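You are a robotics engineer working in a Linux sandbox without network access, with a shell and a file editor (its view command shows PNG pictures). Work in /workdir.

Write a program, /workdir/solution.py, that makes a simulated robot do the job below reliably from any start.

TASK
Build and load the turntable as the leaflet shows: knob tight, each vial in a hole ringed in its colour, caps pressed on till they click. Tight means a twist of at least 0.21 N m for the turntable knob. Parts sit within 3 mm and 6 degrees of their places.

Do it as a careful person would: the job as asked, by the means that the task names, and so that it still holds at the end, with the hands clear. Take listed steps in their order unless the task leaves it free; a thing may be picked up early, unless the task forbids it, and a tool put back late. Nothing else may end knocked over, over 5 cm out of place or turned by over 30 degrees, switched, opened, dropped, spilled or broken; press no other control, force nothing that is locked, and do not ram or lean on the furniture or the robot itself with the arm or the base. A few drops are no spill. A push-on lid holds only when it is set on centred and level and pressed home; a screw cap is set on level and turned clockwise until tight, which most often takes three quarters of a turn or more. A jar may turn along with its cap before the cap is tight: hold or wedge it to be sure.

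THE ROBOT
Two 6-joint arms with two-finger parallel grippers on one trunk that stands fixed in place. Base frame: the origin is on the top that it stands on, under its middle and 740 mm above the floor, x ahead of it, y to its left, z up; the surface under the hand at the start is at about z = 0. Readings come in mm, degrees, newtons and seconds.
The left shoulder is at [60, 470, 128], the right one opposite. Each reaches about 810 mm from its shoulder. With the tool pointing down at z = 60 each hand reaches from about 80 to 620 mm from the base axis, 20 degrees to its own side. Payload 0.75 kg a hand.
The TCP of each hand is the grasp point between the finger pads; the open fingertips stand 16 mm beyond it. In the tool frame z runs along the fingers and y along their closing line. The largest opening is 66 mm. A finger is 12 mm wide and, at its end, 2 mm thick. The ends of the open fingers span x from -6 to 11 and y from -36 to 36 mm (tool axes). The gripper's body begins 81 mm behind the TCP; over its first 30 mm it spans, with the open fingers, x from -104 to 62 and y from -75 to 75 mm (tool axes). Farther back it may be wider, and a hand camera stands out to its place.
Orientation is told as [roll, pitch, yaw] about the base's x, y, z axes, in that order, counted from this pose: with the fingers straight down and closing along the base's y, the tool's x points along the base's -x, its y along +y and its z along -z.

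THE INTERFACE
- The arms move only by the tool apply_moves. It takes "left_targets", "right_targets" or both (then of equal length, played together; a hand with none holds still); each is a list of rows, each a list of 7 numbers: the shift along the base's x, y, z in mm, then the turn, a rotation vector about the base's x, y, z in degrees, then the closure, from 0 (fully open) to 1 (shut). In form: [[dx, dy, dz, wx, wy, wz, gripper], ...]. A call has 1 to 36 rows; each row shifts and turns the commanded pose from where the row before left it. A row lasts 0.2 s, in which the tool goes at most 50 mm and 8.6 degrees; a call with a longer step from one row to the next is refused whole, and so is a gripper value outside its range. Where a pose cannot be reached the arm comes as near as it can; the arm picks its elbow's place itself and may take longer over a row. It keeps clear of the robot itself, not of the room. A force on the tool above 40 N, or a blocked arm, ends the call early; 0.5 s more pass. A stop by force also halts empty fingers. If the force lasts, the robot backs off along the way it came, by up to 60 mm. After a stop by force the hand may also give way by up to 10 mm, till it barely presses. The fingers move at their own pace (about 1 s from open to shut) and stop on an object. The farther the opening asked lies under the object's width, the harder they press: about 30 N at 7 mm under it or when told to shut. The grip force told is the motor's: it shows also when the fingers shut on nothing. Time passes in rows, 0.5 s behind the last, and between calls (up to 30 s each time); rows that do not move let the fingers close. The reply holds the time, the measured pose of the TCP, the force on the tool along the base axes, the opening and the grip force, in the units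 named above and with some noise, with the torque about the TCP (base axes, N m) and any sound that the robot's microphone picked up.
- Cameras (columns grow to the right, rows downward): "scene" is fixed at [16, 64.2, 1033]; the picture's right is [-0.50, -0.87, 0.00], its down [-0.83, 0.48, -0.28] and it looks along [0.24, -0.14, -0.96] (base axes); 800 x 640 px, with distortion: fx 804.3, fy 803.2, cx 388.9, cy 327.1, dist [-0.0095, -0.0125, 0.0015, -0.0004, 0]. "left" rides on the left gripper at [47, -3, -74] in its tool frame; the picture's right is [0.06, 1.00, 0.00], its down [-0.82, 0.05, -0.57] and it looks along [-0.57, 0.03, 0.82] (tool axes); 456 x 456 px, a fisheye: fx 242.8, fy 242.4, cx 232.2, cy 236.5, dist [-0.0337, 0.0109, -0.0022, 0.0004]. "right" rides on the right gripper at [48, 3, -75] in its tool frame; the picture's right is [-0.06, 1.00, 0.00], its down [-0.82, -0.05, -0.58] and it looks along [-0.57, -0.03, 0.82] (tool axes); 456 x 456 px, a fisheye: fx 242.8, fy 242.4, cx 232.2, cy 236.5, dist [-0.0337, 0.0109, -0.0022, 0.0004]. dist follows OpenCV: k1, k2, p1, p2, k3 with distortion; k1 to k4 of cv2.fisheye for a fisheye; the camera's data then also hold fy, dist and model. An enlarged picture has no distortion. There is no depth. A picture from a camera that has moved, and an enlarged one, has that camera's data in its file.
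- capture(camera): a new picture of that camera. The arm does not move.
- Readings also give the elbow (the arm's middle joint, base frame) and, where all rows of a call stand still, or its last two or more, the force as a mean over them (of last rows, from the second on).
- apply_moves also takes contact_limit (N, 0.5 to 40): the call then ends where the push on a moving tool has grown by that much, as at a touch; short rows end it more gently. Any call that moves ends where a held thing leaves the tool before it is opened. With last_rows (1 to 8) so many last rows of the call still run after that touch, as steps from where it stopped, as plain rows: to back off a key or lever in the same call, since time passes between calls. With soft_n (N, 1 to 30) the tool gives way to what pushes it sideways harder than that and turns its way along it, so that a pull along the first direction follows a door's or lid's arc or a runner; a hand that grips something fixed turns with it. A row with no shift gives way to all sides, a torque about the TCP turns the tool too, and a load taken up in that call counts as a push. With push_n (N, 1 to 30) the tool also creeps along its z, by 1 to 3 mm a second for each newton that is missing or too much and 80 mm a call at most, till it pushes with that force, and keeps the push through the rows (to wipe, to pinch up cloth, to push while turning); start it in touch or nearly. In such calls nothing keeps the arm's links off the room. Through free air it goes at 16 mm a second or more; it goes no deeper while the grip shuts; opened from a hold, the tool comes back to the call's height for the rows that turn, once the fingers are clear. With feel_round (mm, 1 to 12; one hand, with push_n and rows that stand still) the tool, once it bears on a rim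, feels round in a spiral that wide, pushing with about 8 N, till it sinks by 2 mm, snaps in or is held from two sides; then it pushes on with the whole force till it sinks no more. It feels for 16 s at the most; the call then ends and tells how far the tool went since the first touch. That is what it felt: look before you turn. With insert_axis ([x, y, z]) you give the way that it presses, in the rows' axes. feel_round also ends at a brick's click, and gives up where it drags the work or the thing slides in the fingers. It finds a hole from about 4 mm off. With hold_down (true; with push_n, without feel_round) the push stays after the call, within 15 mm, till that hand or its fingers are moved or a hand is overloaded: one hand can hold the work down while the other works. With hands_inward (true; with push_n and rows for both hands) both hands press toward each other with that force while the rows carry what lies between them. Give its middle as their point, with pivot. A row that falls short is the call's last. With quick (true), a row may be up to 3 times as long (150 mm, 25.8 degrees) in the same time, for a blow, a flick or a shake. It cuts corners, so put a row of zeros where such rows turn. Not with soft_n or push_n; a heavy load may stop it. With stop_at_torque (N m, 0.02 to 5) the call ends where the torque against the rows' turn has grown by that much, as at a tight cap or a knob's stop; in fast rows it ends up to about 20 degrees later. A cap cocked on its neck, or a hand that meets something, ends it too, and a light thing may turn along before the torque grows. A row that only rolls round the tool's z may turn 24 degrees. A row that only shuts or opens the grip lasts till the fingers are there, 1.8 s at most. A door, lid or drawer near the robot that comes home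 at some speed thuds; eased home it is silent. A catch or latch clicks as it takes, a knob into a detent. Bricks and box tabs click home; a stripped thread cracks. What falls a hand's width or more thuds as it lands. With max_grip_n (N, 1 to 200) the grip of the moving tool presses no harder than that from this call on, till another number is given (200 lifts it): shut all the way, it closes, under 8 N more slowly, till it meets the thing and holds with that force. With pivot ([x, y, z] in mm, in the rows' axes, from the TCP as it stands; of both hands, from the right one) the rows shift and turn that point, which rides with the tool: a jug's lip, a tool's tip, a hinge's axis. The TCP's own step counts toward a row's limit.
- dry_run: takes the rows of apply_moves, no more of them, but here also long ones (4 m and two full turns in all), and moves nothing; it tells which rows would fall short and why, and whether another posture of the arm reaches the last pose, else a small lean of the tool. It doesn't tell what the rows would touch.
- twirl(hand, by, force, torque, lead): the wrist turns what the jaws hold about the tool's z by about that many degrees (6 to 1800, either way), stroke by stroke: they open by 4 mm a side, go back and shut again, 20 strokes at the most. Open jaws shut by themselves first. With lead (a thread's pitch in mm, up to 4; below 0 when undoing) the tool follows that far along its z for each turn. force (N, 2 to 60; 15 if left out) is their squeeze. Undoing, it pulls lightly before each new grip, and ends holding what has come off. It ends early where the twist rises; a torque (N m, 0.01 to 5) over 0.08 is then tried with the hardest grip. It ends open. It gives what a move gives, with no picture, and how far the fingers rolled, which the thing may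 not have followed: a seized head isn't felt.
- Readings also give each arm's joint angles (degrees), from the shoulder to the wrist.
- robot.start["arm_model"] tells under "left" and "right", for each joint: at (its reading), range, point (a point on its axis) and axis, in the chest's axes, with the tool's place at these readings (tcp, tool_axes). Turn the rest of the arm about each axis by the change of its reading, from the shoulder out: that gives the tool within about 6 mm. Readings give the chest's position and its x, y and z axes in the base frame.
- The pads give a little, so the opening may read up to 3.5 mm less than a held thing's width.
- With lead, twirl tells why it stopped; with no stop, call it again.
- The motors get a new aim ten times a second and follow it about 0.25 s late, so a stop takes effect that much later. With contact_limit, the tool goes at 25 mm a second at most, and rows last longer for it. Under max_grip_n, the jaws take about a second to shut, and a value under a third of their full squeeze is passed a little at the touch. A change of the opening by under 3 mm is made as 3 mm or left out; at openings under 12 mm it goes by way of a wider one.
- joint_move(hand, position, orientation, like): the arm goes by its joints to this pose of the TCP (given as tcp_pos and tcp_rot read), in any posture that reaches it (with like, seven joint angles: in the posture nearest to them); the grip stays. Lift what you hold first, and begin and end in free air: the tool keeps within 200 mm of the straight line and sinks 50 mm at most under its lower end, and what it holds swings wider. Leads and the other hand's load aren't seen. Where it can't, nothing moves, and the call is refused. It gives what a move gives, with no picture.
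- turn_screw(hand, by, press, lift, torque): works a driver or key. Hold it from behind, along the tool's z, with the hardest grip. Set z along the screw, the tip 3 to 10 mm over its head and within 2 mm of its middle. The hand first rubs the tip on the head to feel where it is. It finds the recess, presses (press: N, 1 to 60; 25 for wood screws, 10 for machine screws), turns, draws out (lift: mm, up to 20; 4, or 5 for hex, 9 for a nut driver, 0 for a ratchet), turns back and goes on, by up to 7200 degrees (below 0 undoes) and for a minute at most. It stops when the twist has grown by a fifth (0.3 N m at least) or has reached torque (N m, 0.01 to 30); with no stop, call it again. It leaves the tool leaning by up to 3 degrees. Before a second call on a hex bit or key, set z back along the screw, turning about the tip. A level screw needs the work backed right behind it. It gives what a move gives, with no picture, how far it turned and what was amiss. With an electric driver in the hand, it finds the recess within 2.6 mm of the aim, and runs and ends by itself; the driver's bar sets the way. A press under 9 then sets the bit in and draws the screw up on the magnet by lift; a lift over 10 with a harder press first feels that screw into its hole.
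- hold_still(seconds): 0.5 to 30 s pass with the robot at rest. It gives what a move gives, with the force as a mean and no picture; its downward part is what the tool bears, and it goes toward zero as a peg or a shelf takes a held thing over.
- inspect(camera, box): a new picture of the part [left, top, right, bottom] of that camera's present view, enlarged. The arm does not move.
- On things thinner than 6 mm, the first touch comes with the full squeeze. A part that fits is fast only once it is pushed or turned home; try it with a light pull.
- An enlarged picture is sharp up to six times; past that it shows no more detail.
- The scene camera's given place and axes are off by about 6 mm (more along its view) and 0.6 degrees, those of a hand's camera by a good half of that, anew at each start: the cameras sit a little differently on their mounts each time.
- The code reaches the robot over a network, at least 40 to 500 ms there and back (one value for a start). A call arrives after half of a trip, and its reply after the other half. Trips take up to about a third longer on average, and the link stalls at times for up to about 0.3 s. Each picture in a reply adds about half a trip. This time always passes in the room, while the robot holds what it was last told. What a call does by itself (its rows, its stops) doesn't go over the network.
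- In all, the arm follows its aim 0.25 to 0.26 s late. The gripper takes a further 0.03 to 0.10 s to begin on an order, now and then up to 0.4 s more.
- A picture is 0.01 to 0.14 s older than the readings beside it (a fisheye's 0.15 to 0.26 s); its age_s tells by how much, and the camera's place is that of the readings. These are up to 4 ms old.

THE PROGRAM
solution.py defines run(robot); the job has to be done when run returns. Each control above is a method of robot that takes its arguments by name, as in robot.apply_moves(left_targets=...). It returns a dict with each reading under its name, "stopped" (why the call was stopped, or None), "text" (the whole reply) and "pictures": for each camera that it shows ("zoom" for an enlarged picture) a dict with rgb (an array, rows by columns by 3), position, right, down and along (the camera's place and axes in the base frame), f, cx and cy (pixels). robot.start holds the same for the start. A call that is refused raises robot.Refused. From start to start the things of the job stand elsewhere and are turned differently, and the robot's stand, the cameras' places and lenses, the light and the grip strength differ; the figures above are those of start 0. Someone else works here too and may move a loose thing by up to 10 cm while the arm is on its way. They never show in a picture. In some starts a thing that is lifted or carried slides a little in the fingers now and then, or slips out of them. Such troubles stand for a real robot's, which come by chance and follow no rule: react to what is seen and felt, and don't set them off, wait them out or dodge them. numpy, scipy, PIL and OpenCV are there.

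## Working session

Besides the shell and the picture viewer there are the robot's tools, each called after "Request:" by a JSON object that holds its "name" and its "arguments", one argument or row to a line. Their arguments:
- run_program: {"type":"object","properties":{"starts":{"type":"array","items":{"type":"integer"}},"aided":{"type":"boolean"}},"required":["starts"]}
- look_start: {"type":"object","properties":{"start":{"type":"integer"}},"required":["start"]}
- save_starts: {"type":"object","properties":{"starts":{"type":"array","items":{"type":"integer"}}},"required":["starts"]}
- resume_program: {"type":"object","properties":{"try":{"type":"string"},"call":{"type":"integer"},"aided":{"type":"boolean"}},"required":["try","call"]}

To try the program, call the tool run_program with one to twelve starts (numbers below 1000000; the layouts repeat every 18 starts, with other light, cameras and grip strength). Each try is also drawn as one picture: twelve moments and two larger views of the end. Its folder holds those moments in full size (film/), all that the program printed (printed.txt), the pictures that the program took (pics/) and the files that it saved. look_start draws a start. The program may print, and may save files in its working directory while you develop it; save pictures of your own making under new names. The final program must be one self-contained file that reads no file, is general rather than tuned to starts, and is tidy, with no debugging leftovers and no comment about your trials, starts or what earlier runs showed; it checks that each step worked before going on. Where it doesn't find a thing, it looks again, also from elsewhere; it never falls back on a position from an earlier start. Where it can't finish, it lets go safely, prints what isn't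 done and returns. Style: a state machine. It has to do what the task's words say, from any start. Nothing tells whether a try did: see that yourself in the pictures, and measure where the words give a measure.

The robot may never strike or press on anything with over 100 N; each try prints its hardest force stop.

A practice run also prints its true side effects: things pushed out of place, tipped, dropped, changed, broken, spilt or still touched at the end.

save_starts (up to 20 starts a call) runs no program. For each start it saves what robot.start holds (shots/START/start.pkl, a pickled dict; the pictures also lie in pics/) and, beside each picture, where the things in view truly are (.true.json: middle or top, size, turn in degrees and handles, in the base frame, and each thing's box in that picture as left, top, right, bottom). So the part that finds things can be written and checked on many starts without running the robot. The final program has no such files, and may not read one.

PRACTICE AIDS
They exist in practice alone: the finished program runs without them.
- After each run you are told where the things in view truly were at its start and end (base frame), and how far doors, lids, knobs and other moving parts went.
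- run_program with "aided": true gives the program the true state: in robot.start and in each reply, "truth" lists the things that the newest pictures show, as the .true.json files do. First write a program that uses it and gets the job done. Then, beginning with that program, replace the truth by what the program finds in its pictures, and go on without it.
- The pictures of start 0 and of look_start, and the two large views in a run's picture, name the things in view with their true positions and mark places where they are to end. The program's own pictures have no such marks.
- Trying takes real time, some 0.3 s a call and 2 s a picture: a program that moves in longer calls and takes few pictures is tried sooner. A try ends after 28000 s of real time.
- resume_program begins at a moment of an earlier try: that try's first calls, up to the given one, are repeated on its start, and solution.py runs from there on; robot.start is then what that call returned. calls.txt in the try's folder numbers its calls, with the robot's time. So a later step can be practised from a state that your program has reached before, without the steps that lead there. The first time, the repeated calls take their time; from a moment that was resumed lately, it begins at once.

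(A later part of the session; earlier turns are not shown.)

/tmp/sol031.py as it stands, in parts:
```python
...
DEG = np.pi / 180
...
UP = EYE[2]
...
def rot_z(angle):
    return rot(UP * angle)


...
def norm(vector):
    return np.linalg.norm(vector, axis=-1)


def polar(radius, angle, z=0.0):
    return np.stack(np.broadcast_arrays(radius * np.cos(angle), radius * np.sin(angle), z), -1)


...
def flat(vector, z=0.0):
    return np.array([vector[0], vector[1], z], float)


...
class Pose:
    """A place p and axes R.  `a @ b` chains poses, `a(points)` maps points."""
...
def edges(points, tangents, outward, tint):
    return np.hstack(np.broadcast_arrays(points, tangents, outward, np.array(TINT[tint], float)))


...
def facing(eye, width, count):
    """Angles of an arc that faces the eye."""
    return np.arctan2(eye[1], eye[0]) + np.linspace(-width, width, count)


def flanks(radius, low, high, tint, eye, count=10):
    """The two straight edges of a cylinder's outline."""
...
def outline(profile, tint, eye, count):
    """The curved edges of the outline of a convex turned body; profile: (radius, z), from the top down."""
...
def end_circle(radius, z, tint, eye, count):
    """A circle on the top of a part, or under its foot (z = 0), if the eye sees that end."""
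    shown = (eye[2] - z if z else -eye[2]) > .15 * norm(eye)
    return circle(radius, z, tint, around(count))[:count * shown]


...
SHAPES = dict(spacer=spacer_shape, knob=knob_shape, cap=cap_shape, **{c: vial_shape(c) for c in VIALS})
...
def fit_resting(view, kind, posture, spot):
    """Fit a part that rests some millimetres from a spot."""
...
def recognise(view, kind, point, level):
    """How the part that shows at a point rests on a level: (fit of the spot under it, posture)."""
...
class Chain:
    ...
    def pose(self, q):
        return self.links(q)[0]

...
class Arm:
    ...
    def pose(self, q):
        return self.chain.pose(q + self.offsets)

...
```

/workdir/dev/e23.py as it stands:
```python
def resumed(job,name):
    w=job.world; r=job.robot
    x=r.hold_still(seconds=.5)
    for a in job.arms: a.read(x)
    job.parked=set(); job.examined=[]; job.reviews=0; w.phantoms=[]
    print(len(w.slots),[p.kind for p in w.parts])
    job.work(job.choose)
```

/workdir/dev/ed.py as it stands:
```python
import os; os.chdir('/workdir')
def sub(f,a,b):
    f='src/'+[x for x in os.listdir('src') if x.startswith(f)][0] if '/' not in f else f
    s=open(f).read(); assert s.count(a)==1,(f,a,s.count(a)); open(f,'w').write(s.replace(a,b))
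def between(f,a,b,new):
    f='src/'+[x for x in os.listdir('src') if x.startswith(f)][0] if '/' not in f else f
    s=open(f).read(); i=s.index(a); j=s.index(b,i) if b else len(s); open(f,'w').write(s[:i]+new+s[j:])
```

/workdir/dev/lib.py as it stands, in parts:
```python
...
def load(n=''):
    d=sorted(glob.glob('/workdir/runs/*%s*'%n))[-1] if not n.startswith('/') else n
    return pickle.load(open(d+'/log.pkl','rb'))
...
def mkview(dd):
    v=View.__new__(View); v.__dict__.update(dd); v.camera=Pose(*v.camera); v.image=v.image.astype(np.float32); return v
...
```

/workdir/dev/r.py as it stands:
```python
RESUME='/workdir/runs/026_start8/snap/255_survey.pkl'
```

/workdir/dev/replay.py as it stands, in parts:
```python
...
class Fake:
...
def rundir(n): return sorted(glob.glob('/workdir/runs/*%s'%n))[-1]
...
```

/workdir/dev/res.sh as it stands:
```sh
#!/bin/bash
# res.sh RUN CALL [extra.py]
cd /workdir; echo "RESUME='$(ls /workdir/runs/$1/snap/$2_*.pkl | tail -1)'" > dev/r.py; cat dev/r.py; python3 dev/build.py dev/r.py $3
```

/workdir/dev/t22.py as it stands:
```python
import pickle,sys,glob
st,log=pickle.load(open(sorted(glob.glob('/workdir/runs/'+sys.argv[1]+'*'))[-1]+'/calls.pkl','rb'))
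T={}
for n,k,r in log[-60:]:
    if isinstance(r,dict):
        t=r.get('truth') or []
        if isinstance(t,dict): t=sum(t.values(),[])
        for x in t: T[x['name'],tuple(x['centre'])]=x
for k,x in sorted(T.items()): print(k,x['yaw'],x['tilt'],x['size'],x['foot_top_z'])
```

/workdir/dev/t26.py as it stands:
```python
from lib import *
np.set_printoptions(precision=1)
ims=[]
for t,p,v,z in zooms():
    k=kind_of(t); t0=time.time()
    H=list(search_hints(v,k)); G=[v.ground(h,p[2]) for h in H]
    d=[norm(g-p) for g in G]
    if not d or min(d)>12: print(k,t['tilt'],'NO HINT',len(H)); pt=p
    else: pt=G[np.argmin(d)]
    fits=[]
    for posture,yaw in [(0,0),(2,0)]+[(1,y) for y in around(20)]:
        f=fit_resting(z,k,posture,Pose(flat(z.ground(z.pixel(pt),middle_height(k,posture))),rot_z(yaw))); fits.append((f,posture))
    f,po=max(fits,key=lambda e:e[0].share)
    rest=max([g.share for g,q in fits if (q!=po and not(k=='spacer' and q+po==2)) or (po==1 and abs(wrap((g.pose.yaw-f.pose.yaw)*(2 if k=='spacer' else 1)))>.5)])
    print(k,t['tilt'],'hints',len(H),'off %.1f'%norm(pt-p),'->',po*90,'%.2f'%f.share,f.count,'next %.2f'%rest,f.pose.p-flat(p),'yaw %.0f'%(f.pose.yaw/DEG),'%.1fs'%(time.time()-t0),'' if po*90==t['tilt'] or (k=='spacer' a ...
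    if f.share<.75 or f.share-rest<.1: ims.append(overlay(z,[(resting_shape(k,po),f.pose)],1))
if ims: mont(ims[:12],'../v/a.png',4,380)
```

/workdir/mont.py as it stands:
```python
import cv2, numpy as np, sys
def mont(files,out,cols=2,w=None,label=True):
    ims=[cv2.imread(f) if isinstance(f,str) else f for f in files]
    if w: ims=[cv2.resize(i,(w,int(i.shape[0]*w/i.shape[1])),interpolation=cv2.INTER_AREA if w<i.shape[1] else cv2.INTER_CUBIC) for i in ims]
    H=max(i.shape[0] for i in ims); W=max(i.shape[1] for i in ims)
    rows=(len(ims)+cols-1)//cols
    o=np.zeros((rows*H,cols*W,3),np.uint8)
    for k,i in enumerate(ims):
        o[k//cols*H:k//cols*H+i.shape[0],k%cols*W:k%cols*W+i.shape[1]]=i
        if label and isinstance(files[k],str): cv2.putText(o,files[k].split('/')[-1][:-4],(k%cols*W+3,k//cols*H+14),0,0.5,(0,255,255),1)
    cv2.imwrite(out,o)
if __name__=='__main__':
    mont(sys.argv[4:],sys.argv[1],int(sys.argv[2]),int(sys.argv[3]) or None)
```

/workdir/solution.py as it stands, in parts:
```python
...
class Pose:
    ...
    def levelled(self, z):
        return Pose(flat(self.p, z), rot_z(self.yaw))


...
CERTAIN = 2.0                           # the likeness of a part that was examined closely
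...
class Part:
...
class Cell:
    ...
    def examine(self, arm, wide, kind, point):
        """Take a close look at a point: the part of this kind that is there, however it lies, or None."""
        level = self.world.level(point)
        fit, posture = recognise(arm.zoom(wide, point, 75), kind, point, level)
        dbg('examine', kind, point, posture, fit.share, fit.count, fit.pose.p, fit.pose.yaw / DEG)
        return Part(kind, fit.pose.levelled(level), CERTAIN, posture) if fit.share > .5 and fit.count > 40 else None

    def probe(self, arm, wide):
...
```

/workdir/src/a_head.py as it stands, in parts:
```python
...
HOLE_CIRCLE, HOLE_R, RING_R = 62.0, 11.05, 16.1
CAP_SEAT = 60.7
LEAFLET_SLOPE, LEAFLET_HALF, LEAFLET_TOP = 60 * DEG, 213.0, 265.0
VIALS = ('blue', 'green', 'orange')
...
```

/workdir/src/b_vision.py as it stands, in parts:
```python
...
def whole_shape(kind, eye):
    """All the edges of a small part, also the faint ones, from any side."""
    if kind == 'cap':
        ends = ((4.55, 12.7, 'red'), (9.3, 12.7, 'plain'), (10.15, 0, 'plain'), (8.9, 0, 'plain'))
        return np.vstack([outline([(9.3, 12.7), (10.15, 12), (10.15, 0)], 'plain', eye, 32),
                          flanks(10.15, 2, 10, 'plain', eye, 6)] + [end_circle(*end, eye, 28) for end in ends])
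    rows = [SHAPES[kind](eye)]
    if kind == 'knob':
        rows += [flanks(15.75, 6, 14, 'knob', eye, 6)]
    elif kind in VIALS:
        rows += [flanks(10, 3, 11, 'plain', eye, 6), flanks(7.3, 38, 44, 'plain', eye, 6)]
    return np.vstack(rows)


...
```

View /workdir/v/a.png

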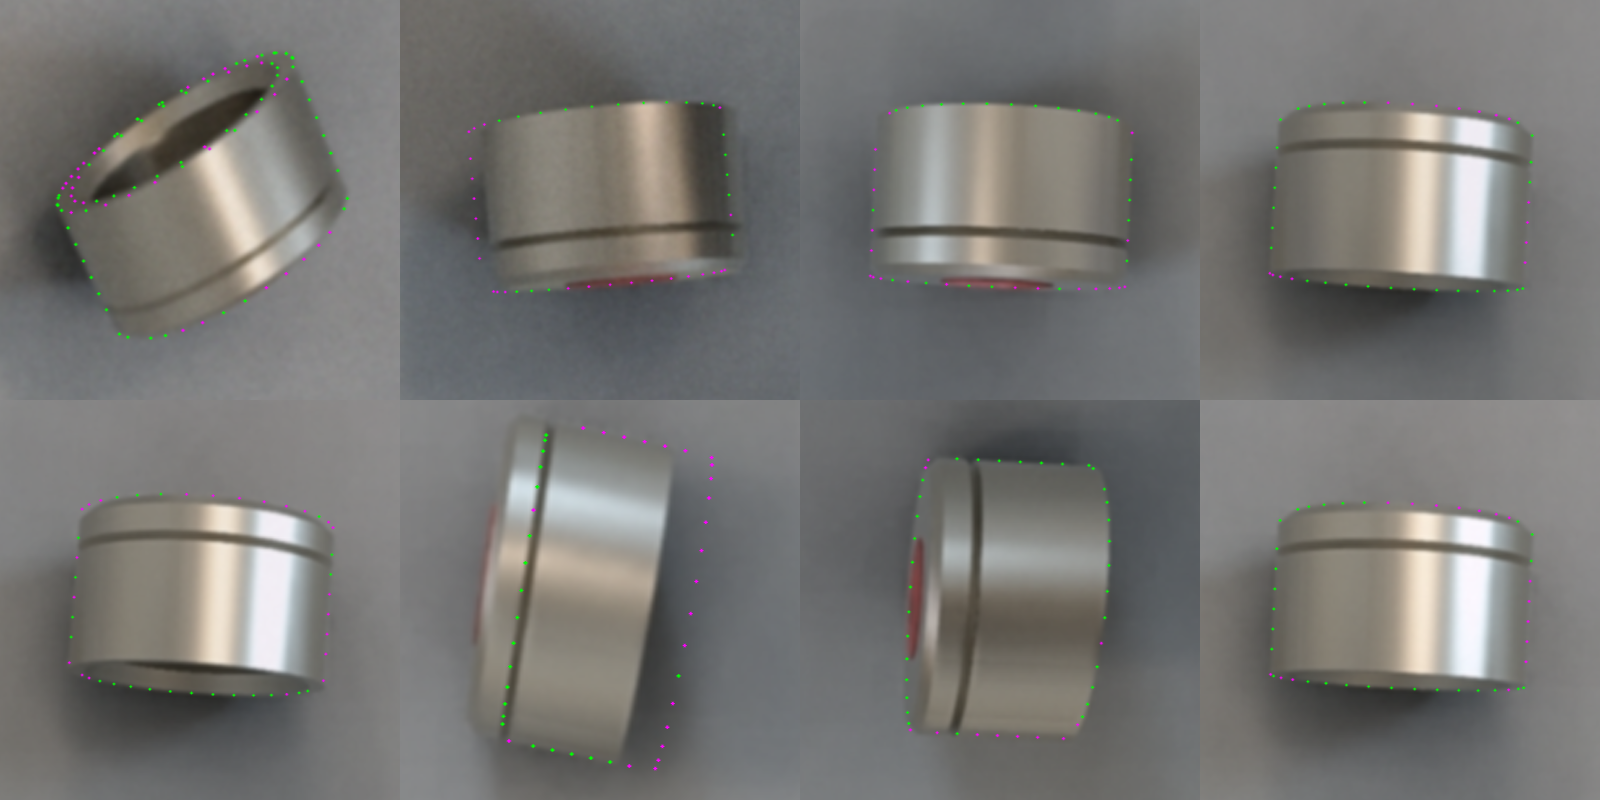

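```bash
cd /workdir/dev; python3 - <<'E'
from replay import *
np.set_printoptions(precision=1,suppress=True,linewidth=200)
f=Fake(rundir('031_start8'))
for i in range(123,135):
    n,k,r=f.log[i]
    if 'right_joint angles' in r: print(i+1,r['t'],len(k.get('right_targets',[])),r['right_joint angles'],r['right_tcp_rot'],r['right_tcp_pos'],r['text'].split('\n')[-1][:200] if 'stop' in r['text'] else '')
print(np.array(f.log[124][1]['right_targets']).round(1))
print(f.start['arm_model']['right']['range'])
E
grep -l "robot's body" ../runs/*/dbg.txt; python3 - <<'E'
import pickle,glob
for f in sorted(glob.glob('/workdir/runs/*/calls.pkl')):
    s,L=pickle.load(open(f,'rb'))
    for i,(n,k,r) in enumerate(L):
        if isinstance(r,dict) and "robot's body" in r['text']:
            h='left' if 'left_targets' in k else 'right'
            print(f.split('/')[3],i+1,h,r.get(h+'_joint angles'),r.get(h+'_tcp_pos'),r.get(h+'_tcp_rot'),[l[:150] for l in r['text'].split('\n') if "robot's body" in l])
E
```

```text
124 850.7 0 [4.2, -31.9, 0.0, 115.2, 2.4, 98.8, 3.3] [2.3, 2.1, 1.2] [241.6, -448.3, 249.9] 
125 854.0 18 [47.0, -10.2, 0.0, 139.5, -18.1, 79.4, -23.9] [-1.6, 32.9, 78.3] [205.4, -403.6, 76.3] stopped in row 14 (right hand): the arm was blocked (arm near the robot's body); the commanded pose is now the measured one
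126 854.9 1 [47.0, -10.3, 0.0, 139.5, -18.1, 79.5, -23.9] [-1.6, 32.8, 78.3] [205.4, -403.4, 76.4] stops so far: 1
127 857.5 10 [47.1, -16.6, 0.0, 133.9, -17.5, 89.5, -27.5] [-1.9, 31.6, 78.3] [207.6, -399.3, 125.0] stops so far: 1
128 858.7 7 [50.6, -9.3, 0.0, 140.6, -20.5, 78.6, -26.7] [-0.5, 34.9, 86.6] [204.4, -402.3, 72.0] stops so far: 1
131 860.7 4 [50.8, -9.1, 0.0, 140.9, -20.5, 78.3, -26.6] [-0.4, 35.0, 86.8] [203.9, -402.3, 70.6] stops so far: 1
132 864.2 14 [51.8, -0.6, 0.0, 143.7, -22.4, 68.3, -22.8] [-0.2, 35.7, 88.8] [204.4, -400.5, 26.6] stops so far: 1
133 866.2 7 [51.8, 0.2, 0.0, 144.5, -22.7, 66.8, -22.3] [-0.1, 35.7, 89.0] [202.8, -402.8, 20.9] stops so far: 1
134 867.5 1 [51.8, 0.4, 0.0, 144.6, -22.9, 66.8, -22.0] [-0.3, 36.0, 88.8] [203.0, -403.7, 20.5] stops so far: 1
135 869.6 7 [51.7, -8.4, 0.0, 141.7, -21.1, 77.1, -27.4] [0.3, 35.4, 89.5] [202.7, -402.5, 64.9] stops so far: 1
[[  2.3   6.  -16.9  -1.9   2.    5.7   0. ]
 [  1.    6.1 -16.7  -2.    2.    5.9   0. ]
 [ -0.2   6.  -16.5  -2.    1.9   6.1   0. ]
 [ -1.4   5.8 -16.2  -2.1   1.9   6.2   0. ]
 [ -2.4   5.3 -15.8  -2.1   1.9   6.4   0. ]
 [ -3.3   4.8 -15.4  -2.1   1.9   6.5   0. ]
 [ -4.1   4.1 -14.9  -2.1   1.9   6.7   0. ]
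 [ -4.8   3.4 -14.3  -2.2   1.9   6.8   0. ]
 [ -5.3   2.6 -13.7  -2.2   1.9   6.9   0. ]
 [ -5.7   1.8 -13.   -2.2   1.9   7.    0. ]
 [ -5.9   0.9 -12.3  -2.3   2.    7.1   0. ]
 [ -5.9   0.  -11.6  -2.3   2.    7.1   0. ]
 [ -5.8  -0.8 -10.8  -2.4   2.1   7.2   0. ]
 [  0.    0.    0.    0.    0.    0.    0. ]
 [  0.    0.    0.    0.    0.    0.    0. ]
 [  0.    0.    0.    0.    0.    0.    0. ]
 [  0.    0.    0.    0.    0.    0.    0. ]
 [  0.    0.    0.    0.    0.    0.    0. ]]
[[-175.0, 175.0], [-104.0, 70.0], [0.0, 0.0], [2.0, 178.0], [-175.0, 175.0], [-105.0, 126.0], [-175.0, 175.0]]
../runs/031_start8/dbg.txt
010_start3 108 left [102.2, 0.3, 0.0, 103.6, 0.1, 75.0, -21.3] [-15.8, 122.0, 155.8] [0.3, -1.1, -123.5] ["left hand out of reach, approached as far as the arm can: row 36 (row 36: the arm would meet the robot's body; short by 16.0 mm and 0.0 degrees)"]
010_start3 117 left [102.9, 2.0, 0.0, 105.5, -1.3, 72.6, -20.2] [-15.0, 122.3, 135.8] [1.1, 0.5, -123.4] ["left hand out of reach, approached as far as the arm can: row 4 (row 4: the arm would meet the robot's body; short by 7.0 mm and 0.0 degrees)"]
011_start3 3 left None None None ["left hand would fall short: row 20, 21, 22, 23, 24, 25, 26, 27, 28, 29, 30, 31, 32, 33, 34, 35, 36 (row 20: the arm would meet the robot's body; short"]
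011_start3 4 left None None None ["left hand would fall short: row 21, 22, 23, 24, 25, 26, 27, 28, 29, 30, 31, 32, 33, 34, 35, 36 (row 21: the arm would meet the robot's body; short by "]
011_start3 5 left None None None ["left hand would fall short: row 22, 23, 24, 25, 26, 27, 28, 29, 30, 31, 32, 33, 34, 35, 36 (row 22: the arm would meet the robot's body; short by 9.0 "]
011_start3 6 left None None None ["left hand would fall short: row 34, 35, 36 (row 34: the arm would meet the robot's body; short by 10.0 mm and 0.0 degrees; no clear posture reaches th"]
011_start3 7 left None None None ["left hand would fall short: row 34, 35, 36 (row 34: the arm would meet the robot's body; short by 8.0 mm and 0.0 degrees; no clear posture reaches the"]
011_start3 8 left None None None ["left hand would fall short: row 24, 25, 26, 27, 28, 29, 30, 31, 32, 33, 34, 35, 36 (row 24: the arm would meet the robot's body; short by 9.0 mm and 0"]
011_start3 9 left None None None ["left hand would fall short: row 26, 27, 28, 29, 30, 31, 32, 33, 34, 35, 36 (row 26: the arm would meet the robot's body; short by 9.0 mm and 0.0 degre"]
011_start3 10 left None None None ["left hand would fall short: row 26, 27, 28, 29, 30, 31, 32, 33, 34, 35, 36 (row 26: the arm would meet the robot's body; short by 4.0 mm and 0.0 degre"]
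011_start3 11 left None None None ["left hand would fall short: row 29, 30, 31, 32, 33, 34, 35, 36 (row 29: the arm would meet the robot's body; short by 10.0 mm and 0.0 degrees; no clea"]
011_start3 12 left None None None ["left hand would fall short: row 36 (row 36: the arm would meet the robot's body; short by 5.0 mm and 0.0 degrees; no clear posture reaches the last po"]
011_start3 18 left None None None ["left hand would fall short: row 25, 26, 27, 28, 29, 30, 31, 32, 33, 34, 35, 36 (row 25: the arm would meet the robot's body; short by 5.0 mm and 0.0 d"]
011_start3 19 left None None None ["left hand would fall short: row 29, 30, 31, 32, 33, 34, 35, 36 (row 29: the arm would meet the robot's body; short by 5.0 mm and 0.0 degrees; no clear"]
011_start3 20 left None None None ["left hand would fall short: row 30, 31, 32, 33, 34, 35, 36 (row 30: the arm would meet the robot's body; short by 3.0 mm and 0.0 degrees; no clear pos"]
011_start3 21 left None None None ["left hand would fall short: row 32, 33, 34, 35, 36 (row 32: the arm would meet the robot's body; short by 4.0 mm and 0.0 degrees; no clear posture rea"]
011_start3 22 left None None None ["left hand would fall short: row 34, 35, 36 (row 34: the arm would meet the robot's body; short by 6.0 mm and 0.0 degrees; no clear posture reaches the"]
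011_start3 23 left None None None ["left hand would fall short: row 26, 27, 28, 29, 30, 31, 32, 33, 34, 35, 36 (row 26: the arm would meet the robot's body; short by 8.0 mm and 0.0 degre"]
011_start3 24 left None None None ["left hand would fall short: row 30, 31, 32, 33, 34, 35, 36 (row 30: the arm would meet the robot's body; short by 8.0 mm and 0.0 degrees; no clear pos"]
011_start3 25 left None None None ["left hand would fall short: row 33, 34, 35, 36 (row 33: the arm would meet the robot's body; short by 7.0 mm and 0.0 degrees; no clear posture reaches"]
011_start3 26 left None None None ["left hand would fall short: row 34, 35, 36 (row 34: the arm would meet the robot's body; short by 3.0 mm and 0.0 degrees; no clear posture reaches the"]
011_start3 28 left None None None ["left hand would fall short: row 26, 27, 28, 29, 30, 31, 32, 33, 34, 35, 36 (row 26: the arm would meet the robot's body; short by 9.0 mm and 0.0 degre"]
011_start3 29 left None None None ["left hand would fall short: row 30, 31, 32, 33, 34, 35, 36 (row 30: the arm would meet the robot's body; short by 7.0 mm and 0.0 degrees; no clear pos"]
011_start3 30 left None None None ["left hand would fall short: row 30, 31, 32, 33, 34, 35, 36 (row 30: the arm would meet the robot's body; short by 7.0 mm and 0.0 degrees; no clear pos"]
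011_start3 31 left None None None ["left hand would fall short: row 30, 31, 32, 33, 34, 35, 36 (row 30: the arm would meet the robot's body; short by 5.0 mm and 0.0 degrees; no clear pos"]
011_start3 32 left None None None ["left hand would fall short: row 31, 32, 33, 34, 35, 36 (row 31: the arm would meet the robot's body; short by 3.0 mm and 0.0 degrees; no clear posture"]
011_start3 33 left None None None ["left hand would fall short: row 24, 25, 26, 27, 28, 29, 30, 31, 32, 33, 34, 35, 36 (row 24: the arm would meet the robot's body; short by 8.0 mm and 0"]
011_start3 34 left None None None ["left hand would fall short: row 27, 28, 29, 30, 31, 32, 33, 34, 35, 36 (row 27: the arm would meet the robot's body; short by 5.0 mm and 0.0 degrees; "]
011_start3 35 left None None None ["left hand would fall short: row 30, 31, 32, 33, 34, 35, 36 (row 30: the arm would meet the robot's body; short by 4.0 mm and 0.0 degrees; no clear pos"]
011_start3 36 left None None None ["left hand would fall short: row 33, 34, 35, 36 (row 33: the arm would meet the robot's body; short by 9.0 mm and 0.0 degrees; no clear posture reaches"]
011_start3 37 left None None None ["left hand would fall short: row 35, 36 (row 35: the arm would meet the robot's body; short by 6.0 mm and 0.0 degrees; no clear posture reaches the las"]
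011_start3 38 left None None None ["left hand would fall short: row 27, 28, 29, 30, 31, 32, 33, 34, 35, 36 (row 27: the arm would meet the robot's body; short by 5.0 mm and 0.0 degrees; "]
011_start3 39 left None None None ["left hand would fall short: row 30, 31, 32, 33, 34, 35, 36 (row 30: the arm would meet the robot's body; short by 7.0 mm and 0.0 degrees; no clear pos"]
011_start3 40 left None None None ["left hand would fall short: row 32, 33, 34, 35, 36 (row 32: the arm would meet the robot's body; short by 5.0 mm and 0.0 degrees; no clear posture rea"]
011_start3 41 left None None None ["left hand would fall short: row 35, 36 (row 35: the arm would meet the robot's body; short by 8.0 mm and 0.0 degrees; no clear posture reaches the las"]
011_start3 43 left None None None ["left hand would fall short: row 22, 23, 24, 25, 26, 27, 28, 29, 30, 31, 32, 33, 34, 35, 36 (row 22: the arm would meet the robot's body; short by 5.0 "]
011_start3 44 left None None None ["left hand would fall short: row 25, 26, 27, 28, 29, 30, 31, 32, 33, 34, 35, 36 (row 25: the arm would meet the robot's body; short by 9.0 mm and 0.0 d"]
011_start3 45 left None None None ["left hand would fall short: row 27, 28, 29, 30, 31, 32, 33, 34, 35, 36 (row 27: the arm would meet the robot's body; short by 7.0 mm and 0.0 degrees; "]
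011_start3 46 left None None None ["left hand would fall short: row 29, 30, 31, 32, 33, 34, 35, 36 (row 29: the arm would meet the robot's body; short by 4.0 mm and 0.0 degrees; no clear"]
011_start3 47 left None None None ["left hand would fall short: row 32, 33, 34, 35, 36 (row 32: the arm would meet the robot's body; short by 8.0 mm and 0.0 degrees; no clear posture rea"]
011_start3 48 left None None None ["left hand would fall short: row 25, 26, 27, 28, 29, 30, 31, 32, 33, 34, 35, 36 (row 25: the arm would meet the robot's body; short by 7.0 mm and 0.0 d"]
011_start3 49 left None None None ["left hand would fall short: row 23, 24, 25, 26, 27, 28, 29, 30, 31, 32, 33, 34, 35, 36 (row 23: the arm would meet the robot's body; short by 4.0 mm a"]
011_start3 50 left None None None ["left hand would fall short: row 21, 22, 23, 24, 25, 26, 27, 28, 29, 30, 31, 32, 33, 34, 35, 36 (row 21: the arm would meet the robot's body; short by "]
011_start3 51 left None None None ["left hand would fall short: row 18, 19, 20, 21, 22, 23, 24, 25, 26, 27, 28, 29, 30, 31, 32, 33, 34, 35, 36 (row 18: the arm would meet the robot's bod"]
011_start3 52 left None None None ["left hand would fall short: row 17, 18, 19, 20, 21, 22, 23, 24, 25, 26, 27, 28, 29, 30, 31, 32, 33, 34, 35, 36 (row 17: the arm would meet the robot's"]
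011_start3 53 left None None None ["left hand would fall short: row 25, 26, 27, 28, 29, 30, 31, 32, 33, 34, 35, 36 (row 25: the arm would meet the robot's body; short by 4.0 mm and 0.0 d"]
011_start3 54 left None None None ["left hand would fall short: row 26, 27, 28, 29, 30, 31, 32, 33, 34, 35, 36 (row 26: the arm would meet the robot's body; short by 9.0 mm and 0.0 degre"]
011_start3 55 left None None None ["left hand would fall short: row 24, 25, 26, 27, 28, 29, 30, 31, 32, 33, 34, 35, 36 (row 24: the arm would meet the robot's body; short by 9.0 mm and 0"]
011_start3 56 left None None None ["left hand would fall short: row 23, 24, 25, 26, 27, 28, 29, 30, 31, 32, 33, 34, 35, 36 (row 23: the arm would meet the robot's body; short by 7.0 mm a"]
011_start3 57 left None None None ["left hand would fall short: row 23, 24, 25, 26, 27, 28, 29, 30, 31, 32, 33, 34, 35, 36 (row 23: the arm would meet the robot's body; short by 4.0 mm a"]
011_start3 63 right None None None ["right hand would fall short: row 20, 21, 22, 23, 24, 25, 26, 27, 28, 29, 30, 31, 32, 33, 34, 35, 36 (row 20: the arm would meet the robot's body; shor"]
011_start3 64 right None None None ["right hand would fall short: row 21, 22, 23, 24, 25, 26, 27, 28, 29, 30, 31, 32, 33, 34, 35, 36 (row 21: the arm would meet the robot's body; short by"]
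011_start3 65 right None None None ["right hand would fall short: row 21, 22, 23, 24, 25, 26, 27, 28, 29, 30, 31, 32, 33, 34, 35, 36 (row 21: the arm would meet the robot's body; short by"]
011_start3 66 right None None None ["right hand would fall short: row 24, 25, 26, 27, 28, 29, 30, 31, 32, 33, 34, 35, 36 (row 24: the arm would meet the robot's body; short by 6.0 mm and "]
011_start3 67 right None None None ["right hand would fall short: row 34, 35, 36 (row 34: the arm would meet the robot's body; short by 6.0 mm and 0.0 degrees; no clear posture reaches th"]
011_start3 73 right None None None ["right hand would fall short: row 1, 24, 25, 26, 27, 28, 29, 30, 31, 32, 33, 34, 35, 36 (row 1: the arm would meet the robot's body; short by 118.0 mm "]
011_start3 74 right None None None ["right hand would fall short: row 26, 27, 28, 29, 30, 31, 32, 33, 34, 35, 36 (row 26: the arm would meet the robot's body; short by 7.0 mm and 0.0 degr"]
011_start3 75 right None None None ["right hand would fall short: row 26, 27, 28, 29, 30, 31, 32, 33, 34, 35, 36 (row 26: the arm would meet the robot's body; short by 4.0 mm and 0.0 degr"]
011_start3 76 right None None None ["right hand would fall short: row 28, 29, 30, 31, 32, 33, 34, 35, 36 (row 28: the arm would meet the robot's body; short by 8.0 mm and 0.0 degrees; no "]
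011_start3 77 right None None None ["right hand would fall short: row 30, 31, 32, 33, 34, 35, 36 (row 30: the arm would meet the robot's body; short by 4.0 mm and 0.0 degrees; no clear po"]
011_start3 78 right None None None ["right hand would fall short: row 23, 24, 25, 26, 27, 28, 29, 30, 31, 32, 33, 34, 35, 36 (row 23: the arm would meet the robot's body; short by 5.0 mm "]
011_start3 79 right None None None ["right hand would fall short: row 27, 28, 29, 30, 31, 32, 33, 34, 35, 36 (row 27: the arm would meet the robot's body; short by 8.0 mm and 0.0 degrees;"]
011_start3 80 right None None None ["right hand would fall short: row 29, 30, 31, 32, 33, 34, 35, 36 (row 29: the arm would meet the robot's body; short by 4.0 mm and 0.0 degrees; no clea"]
011_start3 81 right None None None ["right hand would fall short: row 31, 32, 33, 34, 35, 36 (row 31: the arm would meet the robot's body; short by 5.0 mm and 0.0 degrees; no clear postur"]
011_start3 82 right None None None ["right hand would fall short: row 34, 35, 36 (row 34: the arm would meet the robot's body; short by 9.0 mm and 0.0 degrees; no clear posture reaches th"]
011_start3 83 right None None None ["right hand would fall short: row 25, 26, 27, 28, 29, 30, 31, 32, 33, 34, 35, 36 (row 25: the arm would meet the robot's body; short by 3.0 mm and 0.0 "]
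011_start3 84 right None None None ["right hand would fall short: row 26, 27, 28, 29, 30, 31, 32, 33, 34, 35, 36 (row 26: the arm would meet the robot's body; short by 10.0 mm and 0.0 deg"]
011_start3 85 right None None None ["right hand would fall short: row 27, 28, 29, 30, 31, 32, 33, 34, 35, 36 (row 27: the arm would meet the robot's body; short by 10.0 mm and 0.0 degrees"]
011_start3 86 right None None None ["right hand would fall short: row 28, 29, 30, 31, 32, 33, 34, 35, 36 (row 28: the arm would meet the robot's body; short by 5.0 mm and 0.0 degrees; no "]
011_start3 87 right None None None ["right hand would fall short: row 30, 31, 32, 33, 34, 35, 36 (row 30: the arm would meet the robot's body; short by 5.0 mm and 0.0 degrees; no clear po"]
011_start3 88 right None None None ["right hand would fall short: row 27, 28, 29, 30, 31, 32, 33, 34, 35, 36 (row 27: the arm would meet the robot's body; short by 6.0 mm and 0.0 degrees;"]
011_start3 89 right None None None ["right hand would fall short: row 30, 31, 32, 33, 34, 35, 36 (row 30: the arm would meet the robot's body; short by 5.0 mm and 0.0 degrees; no clear po"]
011_start3 90 right None None None ["right hand would fall short: row 32, 33, 34, 35, 36 (row 32: the arm would meet the robot's body; short by 8.0 mm and 0.0 degrees; no clear posture re"]
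011_start3 91 right None None None ["right hand would fall short: row 34, 35, 36 (row 34: the arm would meet the robot's body; short by 7.0 mm and 0.0 degrees; no clear posture reaches th"]
011_start3 92 right None None None ["right hand would fall short: row 36 (row 36: the arm would meet the robot's body; short by 4.0 mm and 0.0 degrees; no clear posture reaches the last p"]
021_start5 243 left [44.0, -25.9, 0.0, 160.6, -4.3, 26.7, -4.2] [208.3, 335.9, 23.7] [4.6, -18.3, -52.5] ["left hand out of reach, approached as far as the arm can: row 1 (row 1: the arm would meet the robot's body; short by 4.0 mm and 1.0 degrees)"]
021_start5 251 left [44.5, -26.2, 0.0, 160.5, -5.5, 27.1, -3.3] [208.6, 336.0, 25.0] [5.2, -18.3, -53.1] ["left hand out of reach, approached as far as the arm can: row 1 (row 1: the arm would meet the robot's body; short by 6.0 mm and 1.0 degrees)"]
022_start5 127 left [43.2, -25.9, 0.0, 160.4, -2.8, 26.9, -6.8] [209.4, 336.1, 24.4] [4.4, -18.2, -52.9] ["left hand out of reach, approached as far as the arm can: row 1 (row 1: the arm would meet the robot's body; short by 6.0 mm and 1.0 degrees)"]
025_start11 151 left [72.4, -38.5, 0.0, 163.6, 9.3, 35.3, -25.5] [94.7, 299.0, 40.5] [1.3, -20.7, -91.4] ["left hand out of reach, approached as far as the arm can: row 4 (row 4: the arm would meet the robot's body; short by 3.0 mm and 0.0 degrees)"]
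025_start11 152 left [72.4, -38.5, 0.0, 163.6, 9.3, 35.3, -25.5] [94.6, 299.1, 40.3] [1.3, -20.7, -91.4] ["left hand out of reach, approached as far as the arm can: row 1 (row 1: the arm would meet the robot's body; short by 5.0 mm and 0.0 degrees)"]
028_start8 47 right [75.7, -15.9, 0.0, 141.3, -17.0, 86.3, 128.6] [146.0, -368.8, 96.2] [-17.9, -31.1, -41.9] ["right hand out of reach, approached as far as the arm can: row 20 (row 20: the arm would meet the robot's body; short by 3.0 mm and 7.0 degrees)"]
031_start8 125 right [47.0, -10.2, 0.0, 139.5, -18.1, 79.4, -23.9] [205.4, -403.6, 76.3] [-1.6, 32.9, 78.3] ["stopped in row 14 (right hand): the arm was blocked (arm near the robot's body); the commanded pose is now the measured one"]
031_start8 128 right [50.6, -9.3, 0.0, 140.6, -20.5, 78.6, -26.7] [204.4, -402.3, 72.0] [-0.5, 34.9, 86.6] ["right hand out of reach, approached as far as the arm can: row 2 (row 2: the arm would meet the robot's body; short by 7.0 mm and 1.0 degrees)"]
031_start8 131 right [50.8, -9.1, 0.0, 140.9, -20.5, 78.3, -26.6] [203.9, -402.3, 70.6] [-0.4, 35.0, 86.8] ["right hand out of reach, approached as far as the arm can: row 1 (row 1: the arm would meet the robot's body; short by 17.0 mm and 2.0 degrees)"]
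```

```bash
cd /workdir/dev; cat > /tmp/e.py <<'E'
from ed import *
between('b_',"    if kind == 'cap':\n        ends","    rows = [SHAPES[kind](eye)]",'''    if kind == 'cap':
        ends = ((4.55, 12.7, 'red'), (9.3, 12.7, 'plain'), (10.15, 0, 'plain'), (8.9, 0, 'plain'))
        arc = facing(eye, 1.0, 16 * (norm(eye[:2]) > abs(eye[2])))
        groove = [edges(polar(10.15, arc, GROOVE + .3 * side), polar(1, arc + np.pi / 2), -side * UP, 'light')
                  for side in (-1, 1)]
        return np.vstack([outline([(9.3, 12.7), (10.15, 12), (10.15, 0)], 'plain', eye, 32), *groove,
                          flanks(10.15, 2, 10, 'plain', eye, 6)] + [end_circle(*end, eye, 28) for end in ends])
''')
sub('a_',"CAP_SEAT = 60.7\n","CAP_SEAT, GROOVE = 60.7, 9.4\n")
E
PYTHONPATH=. python3 /tmp/e.py; cat > t31.py <<'E'
from lib import *
E=[e for e in pickle.load(open('../runs/031_start8/examined.pkl','rb')) if e[0] in(304,385,415,420,813,820,825,1000,1005,1010,1015,1020)]
for GROOVE in (9.0,9.2,9.4,9.6,9.8,10.0):
    o=[]
    for n,dd,k,pt,lv,po,sh,p,yaw in E:
        v=mkview(dd); f=fit_resting(v,k,1,Pose(flat(p),rot_z(yaw if n<400 else 46*DEG))); o.append(f.share)
    print(GROOVE,np.array(o),np.mean(o).round(3))
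E
python3 t31.py
```

```text
9.0 [ 0.74  0.78  0.32  0.47  0.54  0.43  0.51  0.43  0.41  0.33  0.54  0.33] 0.486
9.2 [ 0.74  0.78  0.32  0.47  0.54  0.43  0.51  0.43  0.41  0.33  0.54  0.33] 0.486
9.4 [ 0.74  0.78  0.32  0.47  0.54  0.43  0.51  0.43  0.41  0.33  0.54  0.33] 0.486
9.6 [ 0.74  0.78  0.32  0.47  0.54  0.43  0.51  0.43  0.41  0.33  0.54  0.33] 0.486
9.8 [ 0.74  0.78  0.32  0.47  0.54  0.43  0.51  0.43  0.41  0.33  0.54  0.33] 0.486
10.0 [ 0.74  0.78  0.32  0.47  0.54  0.43  0.51  0.43  0.41  0.33  0.54  0.33] 0.486
```

```bash
cd /workdir/dev; cat > t31.py <<'E'
from lib import *
import lib
E=[e for e in pickle.load(open('../runs/031_start8/examined.pkl','rb')) if e[0] in(304,385,415,420,813,820,825,1000,1005,1010,1015,1020)]
for lib.GROOVE in (8.8,9.1,9.4,9.7,10.0):
  for y in (46,226):
    o=[]
    for n,dd,k,pt,lv,po,sh,p,yaw in E:
        v=mkview(dd); f=fit_resting(v,k,1,Pose(flat(p),rot_z(yaw+(y<100)*np.pi if n<400 else y*DEG))); o.append(f.share)
    print(lib.GROOVE,y,np.array(o),np.mean(o).round(3))
E
python3 t31.py
```

```text
8.8 46 [ 0.30  0.29  0.32  0.33  0.38  0.36  0.34  0.43  0.33  0.33  0.38  0.49] 0.356
8.8 226 [ 0.56  0.49  0.51  0.57  0.50  0.47  0.66  0.54  0.59  0.53  0.53  0.53] 0.539
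9.1 46 [ 0.26  0.29  0.32  0.43  0.49  0.47  0.37  0.43  0.36  0.33  0.53  0.30] 0.381
9.1 226 [ 0.69  0.68  0.68  0.55  0.59  0.47  0.61  0.72  0.53  0.64  0.61  0.63] 0.618
9.4 46 [ 0.28  0.29  0.32  0.47  0.54  0.43  0.51  0.43  0.41  0.33  0.54  0.33] 0.407
9.4 226 [ 0.74  0.78  0.82  0.79  0.78  0.78  0.78  0.79  0.75  0.79  0.79  0.75] 0.777
9.7 46 [ 0.29  0.29  0.33  0.33  0.45  0.45  0.36  0.43  0.38  0.30  0.50  0.32] 0.368
9.7 226 [ 0.64  0.68  0.72  0.78  0.68  0.78  0.72  0.82  0.70  0.70  0.74  0.68] 0.72
10.0 46 [ 0.28  0.29  0.32  0.50  0.49  0.49  0.51  0.43  0.50  0.33  0.55  0.32] 0.417
10.0 226 [ 0.52  0.63  0.59  0.67  0.63  0.51  0.62  0.58  0.66  0.54  0.66  0.61] 0.602
```

```bash
cd /workdir/dev; sed -i 's/CAP_SEAT, GROOVE = 60.7, 9.4/CAP_SEAT, GROOVE = 60.7, 9.5/' ../src/a_head.py; cat > t32.py <<'E'
from lib import *
for n,dd,k,pt,lv,po,sh,p,yaw in pickle.load(open('../runs/%s/examined.pkl'%sys.argv[1],'rb')):
    if k=='cap':
        v=mkview(dd); f,q=recognise(v,k,pt,lv); print('%d L%d %d>%d %.2f>%.2f n%d y%.0f'%(n,lv,po,q,sh,f.share,f.count,f.pose.yaw/DEG),end=' | ')
E
python3 t32.py 031_start8; echo; python3 t26.py | grep ^cap | cut -c1-100
```

```text
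260 L4 1>1 0.34>0.21 n76 y-85 | 261 L4 2>2 0.43>0.41 n100 y0 | 270 L0 1>1 0.25>0.17 n132 y97 | 271 L0 1>1 0.39>0.29 n132 y-55 | 272 L0 1>1 0.41>0.30 n132 y-69 | 273 L0 1>1 0.41>0.27 n132 y112 | 277 L4 1>1 0.27>0.20 n132 y103 | 278 L0 2>2 0.89>0.89 n100 y-0 | 279 L0 1>1 0.36>0.33 n132 y-64 | 280 L4 1>2 0.43>0.37 n100 y-0 | 281 L4 1>1 0.52>0.41 n132 y112 | 282 L4 2>2 0.49>0.51 n100 y0 | 283 L4 2>2 0.47>0.47 n100 y-0 | 289 L4 2>2 0.60>0.60 n100 y-0 | 299 L0 1>1 0.36>0.21 n76 y90 | 303 L0 1>1 0.12>0.11 n132 y87 | 304 L0 1>1 0.66>0.69 n132 y94 | 351 L0 2>2 1.00>1.00 n88 y0 | 367 L4 2>2 0.48>0.48 n100 y-0 | 372 L4 2>2 0.64>0.65 n100 y-0 | 385 L0 1>1 0.55>0.78 n76 y94 | 415 L0 1>1 0.55>0.79 n76 y-134 | 420 L0 1>1 0.66>0.80 n76 y-134 | 808 L0 1>1 0.57>0.79 n76 y-134 | 813 L0 1>1 0.45>0.78 n76 y-134 | 818 L44 1>1 0.20>0.19 n132 y-30 | 819 L44 1>1 0.27>0.22 n132 y-156 | 820 L0 1>1 0.50>0.79 n76 y-134 | 825 L0 1>1 0.41>0.75 n76 y-134 | 1000 L0 1>1 0.75>0.80 n76 y-134 | 1005 L0 1>1 0.64>0.79 n76 y-134 | 1010 L0 1>1 0.55>0.82 n76 y-134 | 1015 L0 1>1 0.61>0.78 n76 y-134 | 1020 L0 1>1 0.52>0.74 n76 y-134 | 
cap 180 hints 11 off 4.2 -> 180 0.99 88 next 0.36 [-0.3  1.1  1.2] yaw 0 0.6s 
cap 180 hints 12 off 3.2 -> 180 0.81 100 next 0.42 [-1.0  2.8  1.0] yaw -0 0.7s 
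cap 180 hints 4 off 3.4 -> 180 0.77 100 next 0.37 [-0.8  1.5  1.1] yaw 0 0.8s 
cap 0 hints 6 off 2.4 -> 0 0.88 100 next 0.40 [ 1.9 -0.3  0.6] yaw 0 0.7s 
cap 0 hints 11 off 2.6 -> 0 0.60 100 next 0.47 [ 1.0 -0.4  0.1] yaw -0 0.7s 
cap 0 hints 10 off 1.6 -> 0 0.67 100 next 0.51 [ 1.9 -0.3  0.5] yaw -0 0.8s 
cap 180 hints 3 off 3.4 -> 180 0.45 100 next 0.31 [-0.0 -2.2  0.0] yaw 0 0.7s 
cap 180 hints 4 off 2.7 -> 180 0.88 100 next 0.30 [-1.9 -1.7  0.1] yaw 0 0.7s 
cap 180 hints 1 off 3.7 -> 180 0.67 100 next 0.38 [-1.7 -1.4 -0.3] yaw -0 0.7s 
cap 0 hints 12 off 1.1 -> 0 0.73 88 next 0.44 [-1.4 -0.3  0.8] yaw 0 0.7s 
cap 0 hints 9 off 3.2 -> 0 0.85 100 next 0.51 [-1.9 -0.8  0.6] yaw 0 0.7s 
cap 0 hints 12 off 3.7 -> 0 0.73 100 next 0.50 [-1.6 -0.3  0.6] yaw -0 0.8s 
```

```bash
cd /workdir/dev; cat > /tmp/e.py <<'E'
from ed import *
sub('g_',"        return Part(kind, fit.pose.levelled(level), CERTAIN, posture) if fit.share > .5 and fit.count > 40 else None\n","""        found = fit.share > (.72 if level else .5) and fit.count > 40
        return Part(kind, fit.pose.levelled(level), CERTAIN, posture) if found else None
""")
E
PYTHONPATH=. python3 /tmp/e.py; cd ..; dev/res.sh 027_start16 245 dev/e23.py; cp solution.py /tmp/sol032.py; cd dev;  python3 t22.py 030_start16 | awk '$0 !~ / 0 \[/' | cut -c1-70
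```

```text
RESUME='/workdir/runs/027_start16/snap/245_survey.pkl'
 built
('blue banded vial', (357.0, -35.0, 10.0)) 35.0 90 [21.0, 21.0, 45.0] 
('brass spacer', (388.0, -63.0, 6.0)) 95.0 90 [14.0, 14.0, 16.0] [-3.0
('orange banded vial', (374.0, 33.0, 10.0)) 130.0 90 [21.0, 21.0, 45.0
('snap cap', (361.0, -599.0, 6.0)) 85.0 180 [20.0, 20.0, 13.0] [0.0, 1
('turntable knob', (98.0, 156.0, 8.0)) -48.0 180 [32.0, 30.0, 16.0] [0
```

Request:
{"name": "resume_program", "arguments": {
  "try": "027_start16",
  "call": 336,
  "aided": true
}}

```text
start 16: the program ran to its end; ended at 1416 s after 329 calls; force stops 0; side effects: none; picture: runs/032_start16/film.png
truly, at the start (base frame, mm): turntable base middle [305.0, -109.0, 35.0], turned -90.0 degrees; brass spacer middle [414.0, -154.0, 8.0], turned -25.0 degrees; brass spacer middle [79.0, 109.0, 8.0], turned 109.0 degrees; brass spacer middle [453.0, 37.0, 8.0], turned -113.0 degrees; hole plate middle [357.0, 221.0, 9.0], turned -52.0 degrees; blue banded vial middle [479.0, -455.0, 23.0], turned 178.0 degrees; orange banded vial middle [494.0, -242.0, 23.0], turned -138.0 degrees; green banded vial middle [566.0, -344.0, 23.0], turned -73.0 degrees; orange banded vial middle [181.0, -171.0, 23.0], turned 111.0 degrees; green banded vial middle [316.0, -283.0, 23.0], turned 142.0 degrees; blue banded vial middle [499.0, 15.0, 23.0], turned 22.0 degrees; turntable knob middle [177.0, 76.0, 8.0], turned 141.0 degrees; snap cap middle [406.0, -442.0, 6.0], turned 119.0 degrees; snap cap middle [210.0, -292.0, 6.0], turned -145.0 degrees; snap cap middle [486.0, -71.0, 6.0], turned -122.0 degrees; snap cap middle [100.0, -149.0, 6.0], turned 176.0 degrees
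truly, at the end (base frame, mm): turntable base middle [305.0, -109.0, 35.0], turned -90.0 degrees; brass spacer middle [388.0, -63.0, 6.0], turned 95.0 degrees; brass spacer middle [339.0, -109.0, 32.0], turned -152.0 degrees; brass spacer middle [293.0, -141.0, 32.0], turned -111.0 degrees; hole plate middle [357.0, 221.0, 9.0], turned -52.0 degrees; blue banded vial middle [229.0, -212.0, 23.0], turned -138.0 degrees; orange banded vial middle [427.0, -21.0, 23.0], turned -38.0 degrees; green banded vial middle [115.0, -334.0, 23.0], turned -67.0 degrees; orange banded vial middle [197.0, -234.0, 23.0], turned -1.0 degrees; green banded vial middle [164.0, -207.0, 23.0], turned -170.0 degrees; blue banded vial middle [357.0, -35.0, 10.0], turned 35.0 degrees; turntable knob middle [98.0, 156.0, 8.0], turned -48.0 degrees; snap cap middle [200.0, -319.0, 10.0], turned -89.0 degrees; snap cap middle [182.0, -259.0, 6.0], turned -158.0 degrees; snap cap middle [354.0, 64.0, 6.0], turned -104.0 degrees; snap cap middle [128.0, -184.0, 6.0], turned -177.0 degrees
17 ['plate']
put_aside: something is in the way of the cap
put_aside: the right arm was stopped on its way
salvage: the orange is not where it was
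salvage: the hand did not get down to the cap
salvage: the hand did not get down to the cap
fetch: the spacer lies otherwise than it seemed to
relay: no part for the spacer 3 is to be had
relay: no part for the spacer 3 is to be had
Not done: spacer 3, hole plate, knob, vial in hole 1, vial in hole 2, vial in hole 3, vial in hole 4, vial in hole 5, vial in hole 6, cap in hole 1, cap in hole 2, cap in hole 3, cap in hole 4, cap in hole 5, cap in hole 6
calls 329 real 373
```

```bash
cd /workdir; grep -E "examine.* 0\.[5-9][0-9]* [0-9]+ \[|examine.* 1.0 |==|TROUBLE|search|stood|gripped|touch|twist" runs/032_start16/dbg.txt | cut -c1-170; cd dev; python3 - <<'E'
from replay import *
f=Fake(rundir('032_start16'))
print([ (i+246) for i,(n,k,r) in enumerate(f.log) if n=='inspect'][-6:])
E
```

```text
[246] state search
[246] search 0 ['spacer', 'knob', 'cap', 'blue', 'green', 'orange'] None
[246] state search
[246] search 1 ['spacer', 'knob', 'cap', 'blue', 'green', 'orange'] None
[258] examine cap [297.8 220.7  13.0] 2 0.37 100 [298.4 226.6   4.7] -0.0
[259] examine blue [361.4 -44.1   9.0] 1 0.64 83 [357.2 -33.3   0.3] -55.43
[264] examine orange [376.2  29.3   9.0] 1 0.83 84 [373.7  32.3   1.5] 38.96
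[268] examine cap [410.0 252.9  13.0] 2 0.42 100 [411.6 251.3   4.0] 0.0
[269] examine cap [422.7 207.7  13.0] 2 0.34 100 [423.8 207.1   4.2] -0.0
[270] examine cap [399.7 168.4  13.0] 2 0.43 100 [400.5 168.9   3.8] -0.0
[288] examine cap [ 347.5 -430.3    9.0] 1 0.8 76 [ 348.2 -429.5   -0.3] 97.07
[289] examine cap [ 361.6 -588.9    9.0] 2 0.39 100 [ 362.0 -599.1   -0.2] 0.0
[297] examine cap [ 390.4 -355.8    9.0] 2 0.29 100 [ 388.1 -358.6   -0.1] 0.0
[298] examine blue [ 230.9 -210.3    9.0] 0 0.96 71 [ 230.8 -214.6    0.1] -0.0
[299] examine orange [ 195.3 -235.5    9.0] 0 0.9 63 [ 198.7 -236.1   -0.2] -0.0
[328] examine cap [ 438.4 -361.3    9.0] 2 0.33 100 [ 438.1 -357.4   -0.1] -0.0
[340] state search
[340] search 2 ['cap'] None
[349] examine cap [ 442.3 -359.8    9.0] 2 0.24 100 [ 435.9 -359.7   -0.0] -0.0
[351] examine cap [ 440.9 -307.5    9.0] 2 0.2 100 [ 436.4 -305.5   -0.0] -0.0
[354] examine cap [ 392.7 -304.2    9.0] 2 0.24 100 [ 388.3 -308.3    0.0] -0.0
[355] examine cap [ 443.2 -254.1    9.0] 2 0.32 100 [ 439.6 -255.3   -0.0] 0.0
[356] examine cap [ 392.1 -255.3    9.0] 2 0.22 100 [ 387.5 -255.9   -0.1] -0.0
[375] examine cap [ 250.3 -113.6    9.0] 1 0.16 100 [ 220.3 -101.6   24.0] -6.77
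[379] examine cap [ -60.8 -244.2    9.0] 2 0.19 100 [ -67.5 -242.6   -0.0] 0.0
[392] examine cap [ 297.6 -195.1    9.0] 2 0.13 100 [ 292.5 -192.5    0.1] -0.0
[400] examine cap [ 362.4 -598.4    9.0] 2 0.6 100 [ 362.5 -602.2    0.8] 0.0
[400] == salvage orange 1 -> 1 left 45.0 10.0 7.11 [373.7  32.3   0.0]
[404] examine orange [373.7  32.3  10.2] 1 0.9 83 [375.3  31.1   1.5] 39.18
[410] gripped 44.2 25.6
[415] stood [-1.1 -3.6  0.1] 0.45
[417] == salvage cap 1 -> 1 right 12.7 0.0 7.0 [ 348.2 -429.5    0.0]
[421] examine cap [ 348.2 -429.5   10.0] 1 0.85 74 [ 348.1 -429.5   -0.0] 96.88
[425] gripped 11.5 26.1
[430] stood [ 1.2 -0.3 -0.3] 0.45
[432] == salvage cap 2 -> 1 right 20.0 35.0 0.0 [ 362.5 -602.2    0.0]
[435] examine cap [ 362.5 -602.2    6.3] 2 1.0 88 [ 362.0 -601.3   -0.3] 0.0
[439] gripped 19.0 25.9
[443] touch [ 6.5 -8.7 27.9] [ 1.9 -1.9 -0.9]
[444] stood [ 5.4 -9.5 31.6] 4.63
[444] TROUBLE something is in the way of the cap out of reach  
[446] TROUBLE the right arm was stopped on its way out of reach  
[451] stood [-1.8 -0.0 -0.1] 0.53
[453] == salvage orange 1 -> 0 left 20.5 35.0 0.81 [403.9  26.4   0.0]
[457] TROUBLE the orange is not where it was   
[459] state search
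[459] search 0 ['orange'] [403.9  26.4   0.0]
[462] examine orange [408.1  18.0   9.0] 1 0.83 83 [408.7  18.6   0.8] 44.69
[462] == salvage cap 1 -> 0 right 20.0 35.0 0.06 [ 306.2 -420.3    0.0]
[466] examine cap [ 306.2 -420.3   10.0] 1 0.66 76 [ 306.2 -421.6   -0.5] 42.77
[470] gripped 19.0 26.4
[476] stood [ 1.2 -1.4 -0.1] 0.54
[478] == salvage cap 1 -> 0 right 20.0 35.0 1.11 [ 203.2 -320.0    0.0]
[481] examine cap [ 203.2 -320.0   10.0] 1 0.71 76 [ 200.8 -320.2   -0.3] -179.56
[483] touch [ 0.0  0.9 12.3] [-0.9  0.4  2.3]
[484] touch [ 0.0  0.7 12.2] [-0.7  0.6  1.8]
[484] TROUBLE the hand did not get down to the cap out of reach  
[486] == salvage cap 1 -> 0 right 20.0 35.0 1.32 [ 200.8 -320.2    0.0]
[489] examine cap [ 200.8 -320.2   10.0] 1 0.74 76 [ 200.9 -320.0   -0.3] -179.75
[491] touch [ 0.9  0.1 11.9] [0.2 0.1 1.5]
[492] touch [ 0.9 -0.1 11.8] [0.3 0.2 0.4]
[492] TROUBLE the hand did not get down to the cap out of reach  
[494] == salvage orange 1 -> 0 left 20.5 35.0 0.82 [408.7  18.6   0.0]
[498] examine orange [408.7  18.6  10.2] 1 0.87 83 [409.2  19.3   1.5] 46.08
[502] gripped 19.0 26.0
[508] stood [ 0.1 -0.8 -1.0] 0.76
[510] == spacer 1 right 34.0 3.16 [485.3  86.5  -0.0]
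[520] gripped 12.2 25.7
[541] == spacer 2 right 19.0 1.93 [165.2 149.9  -0.0]
[550] gripped 12.2 25.9
[563] == spacer 3 right 10.0 6.41 [392.8 -63.5  -0.0]
[567] examine spacer [391.1 -64.6   8.0] 1 0.75 88 [390.7 -64.1   0.7] 5.39
[567] TROUBLE the spacer lies otherwise than it seemed to   
[569] TROUBLE no part for the spacer 3 is to be had   
[571] TROUBLE no part for the spacer 3 is to be had   
[516, 526, 544, 556, 566, 567]
```

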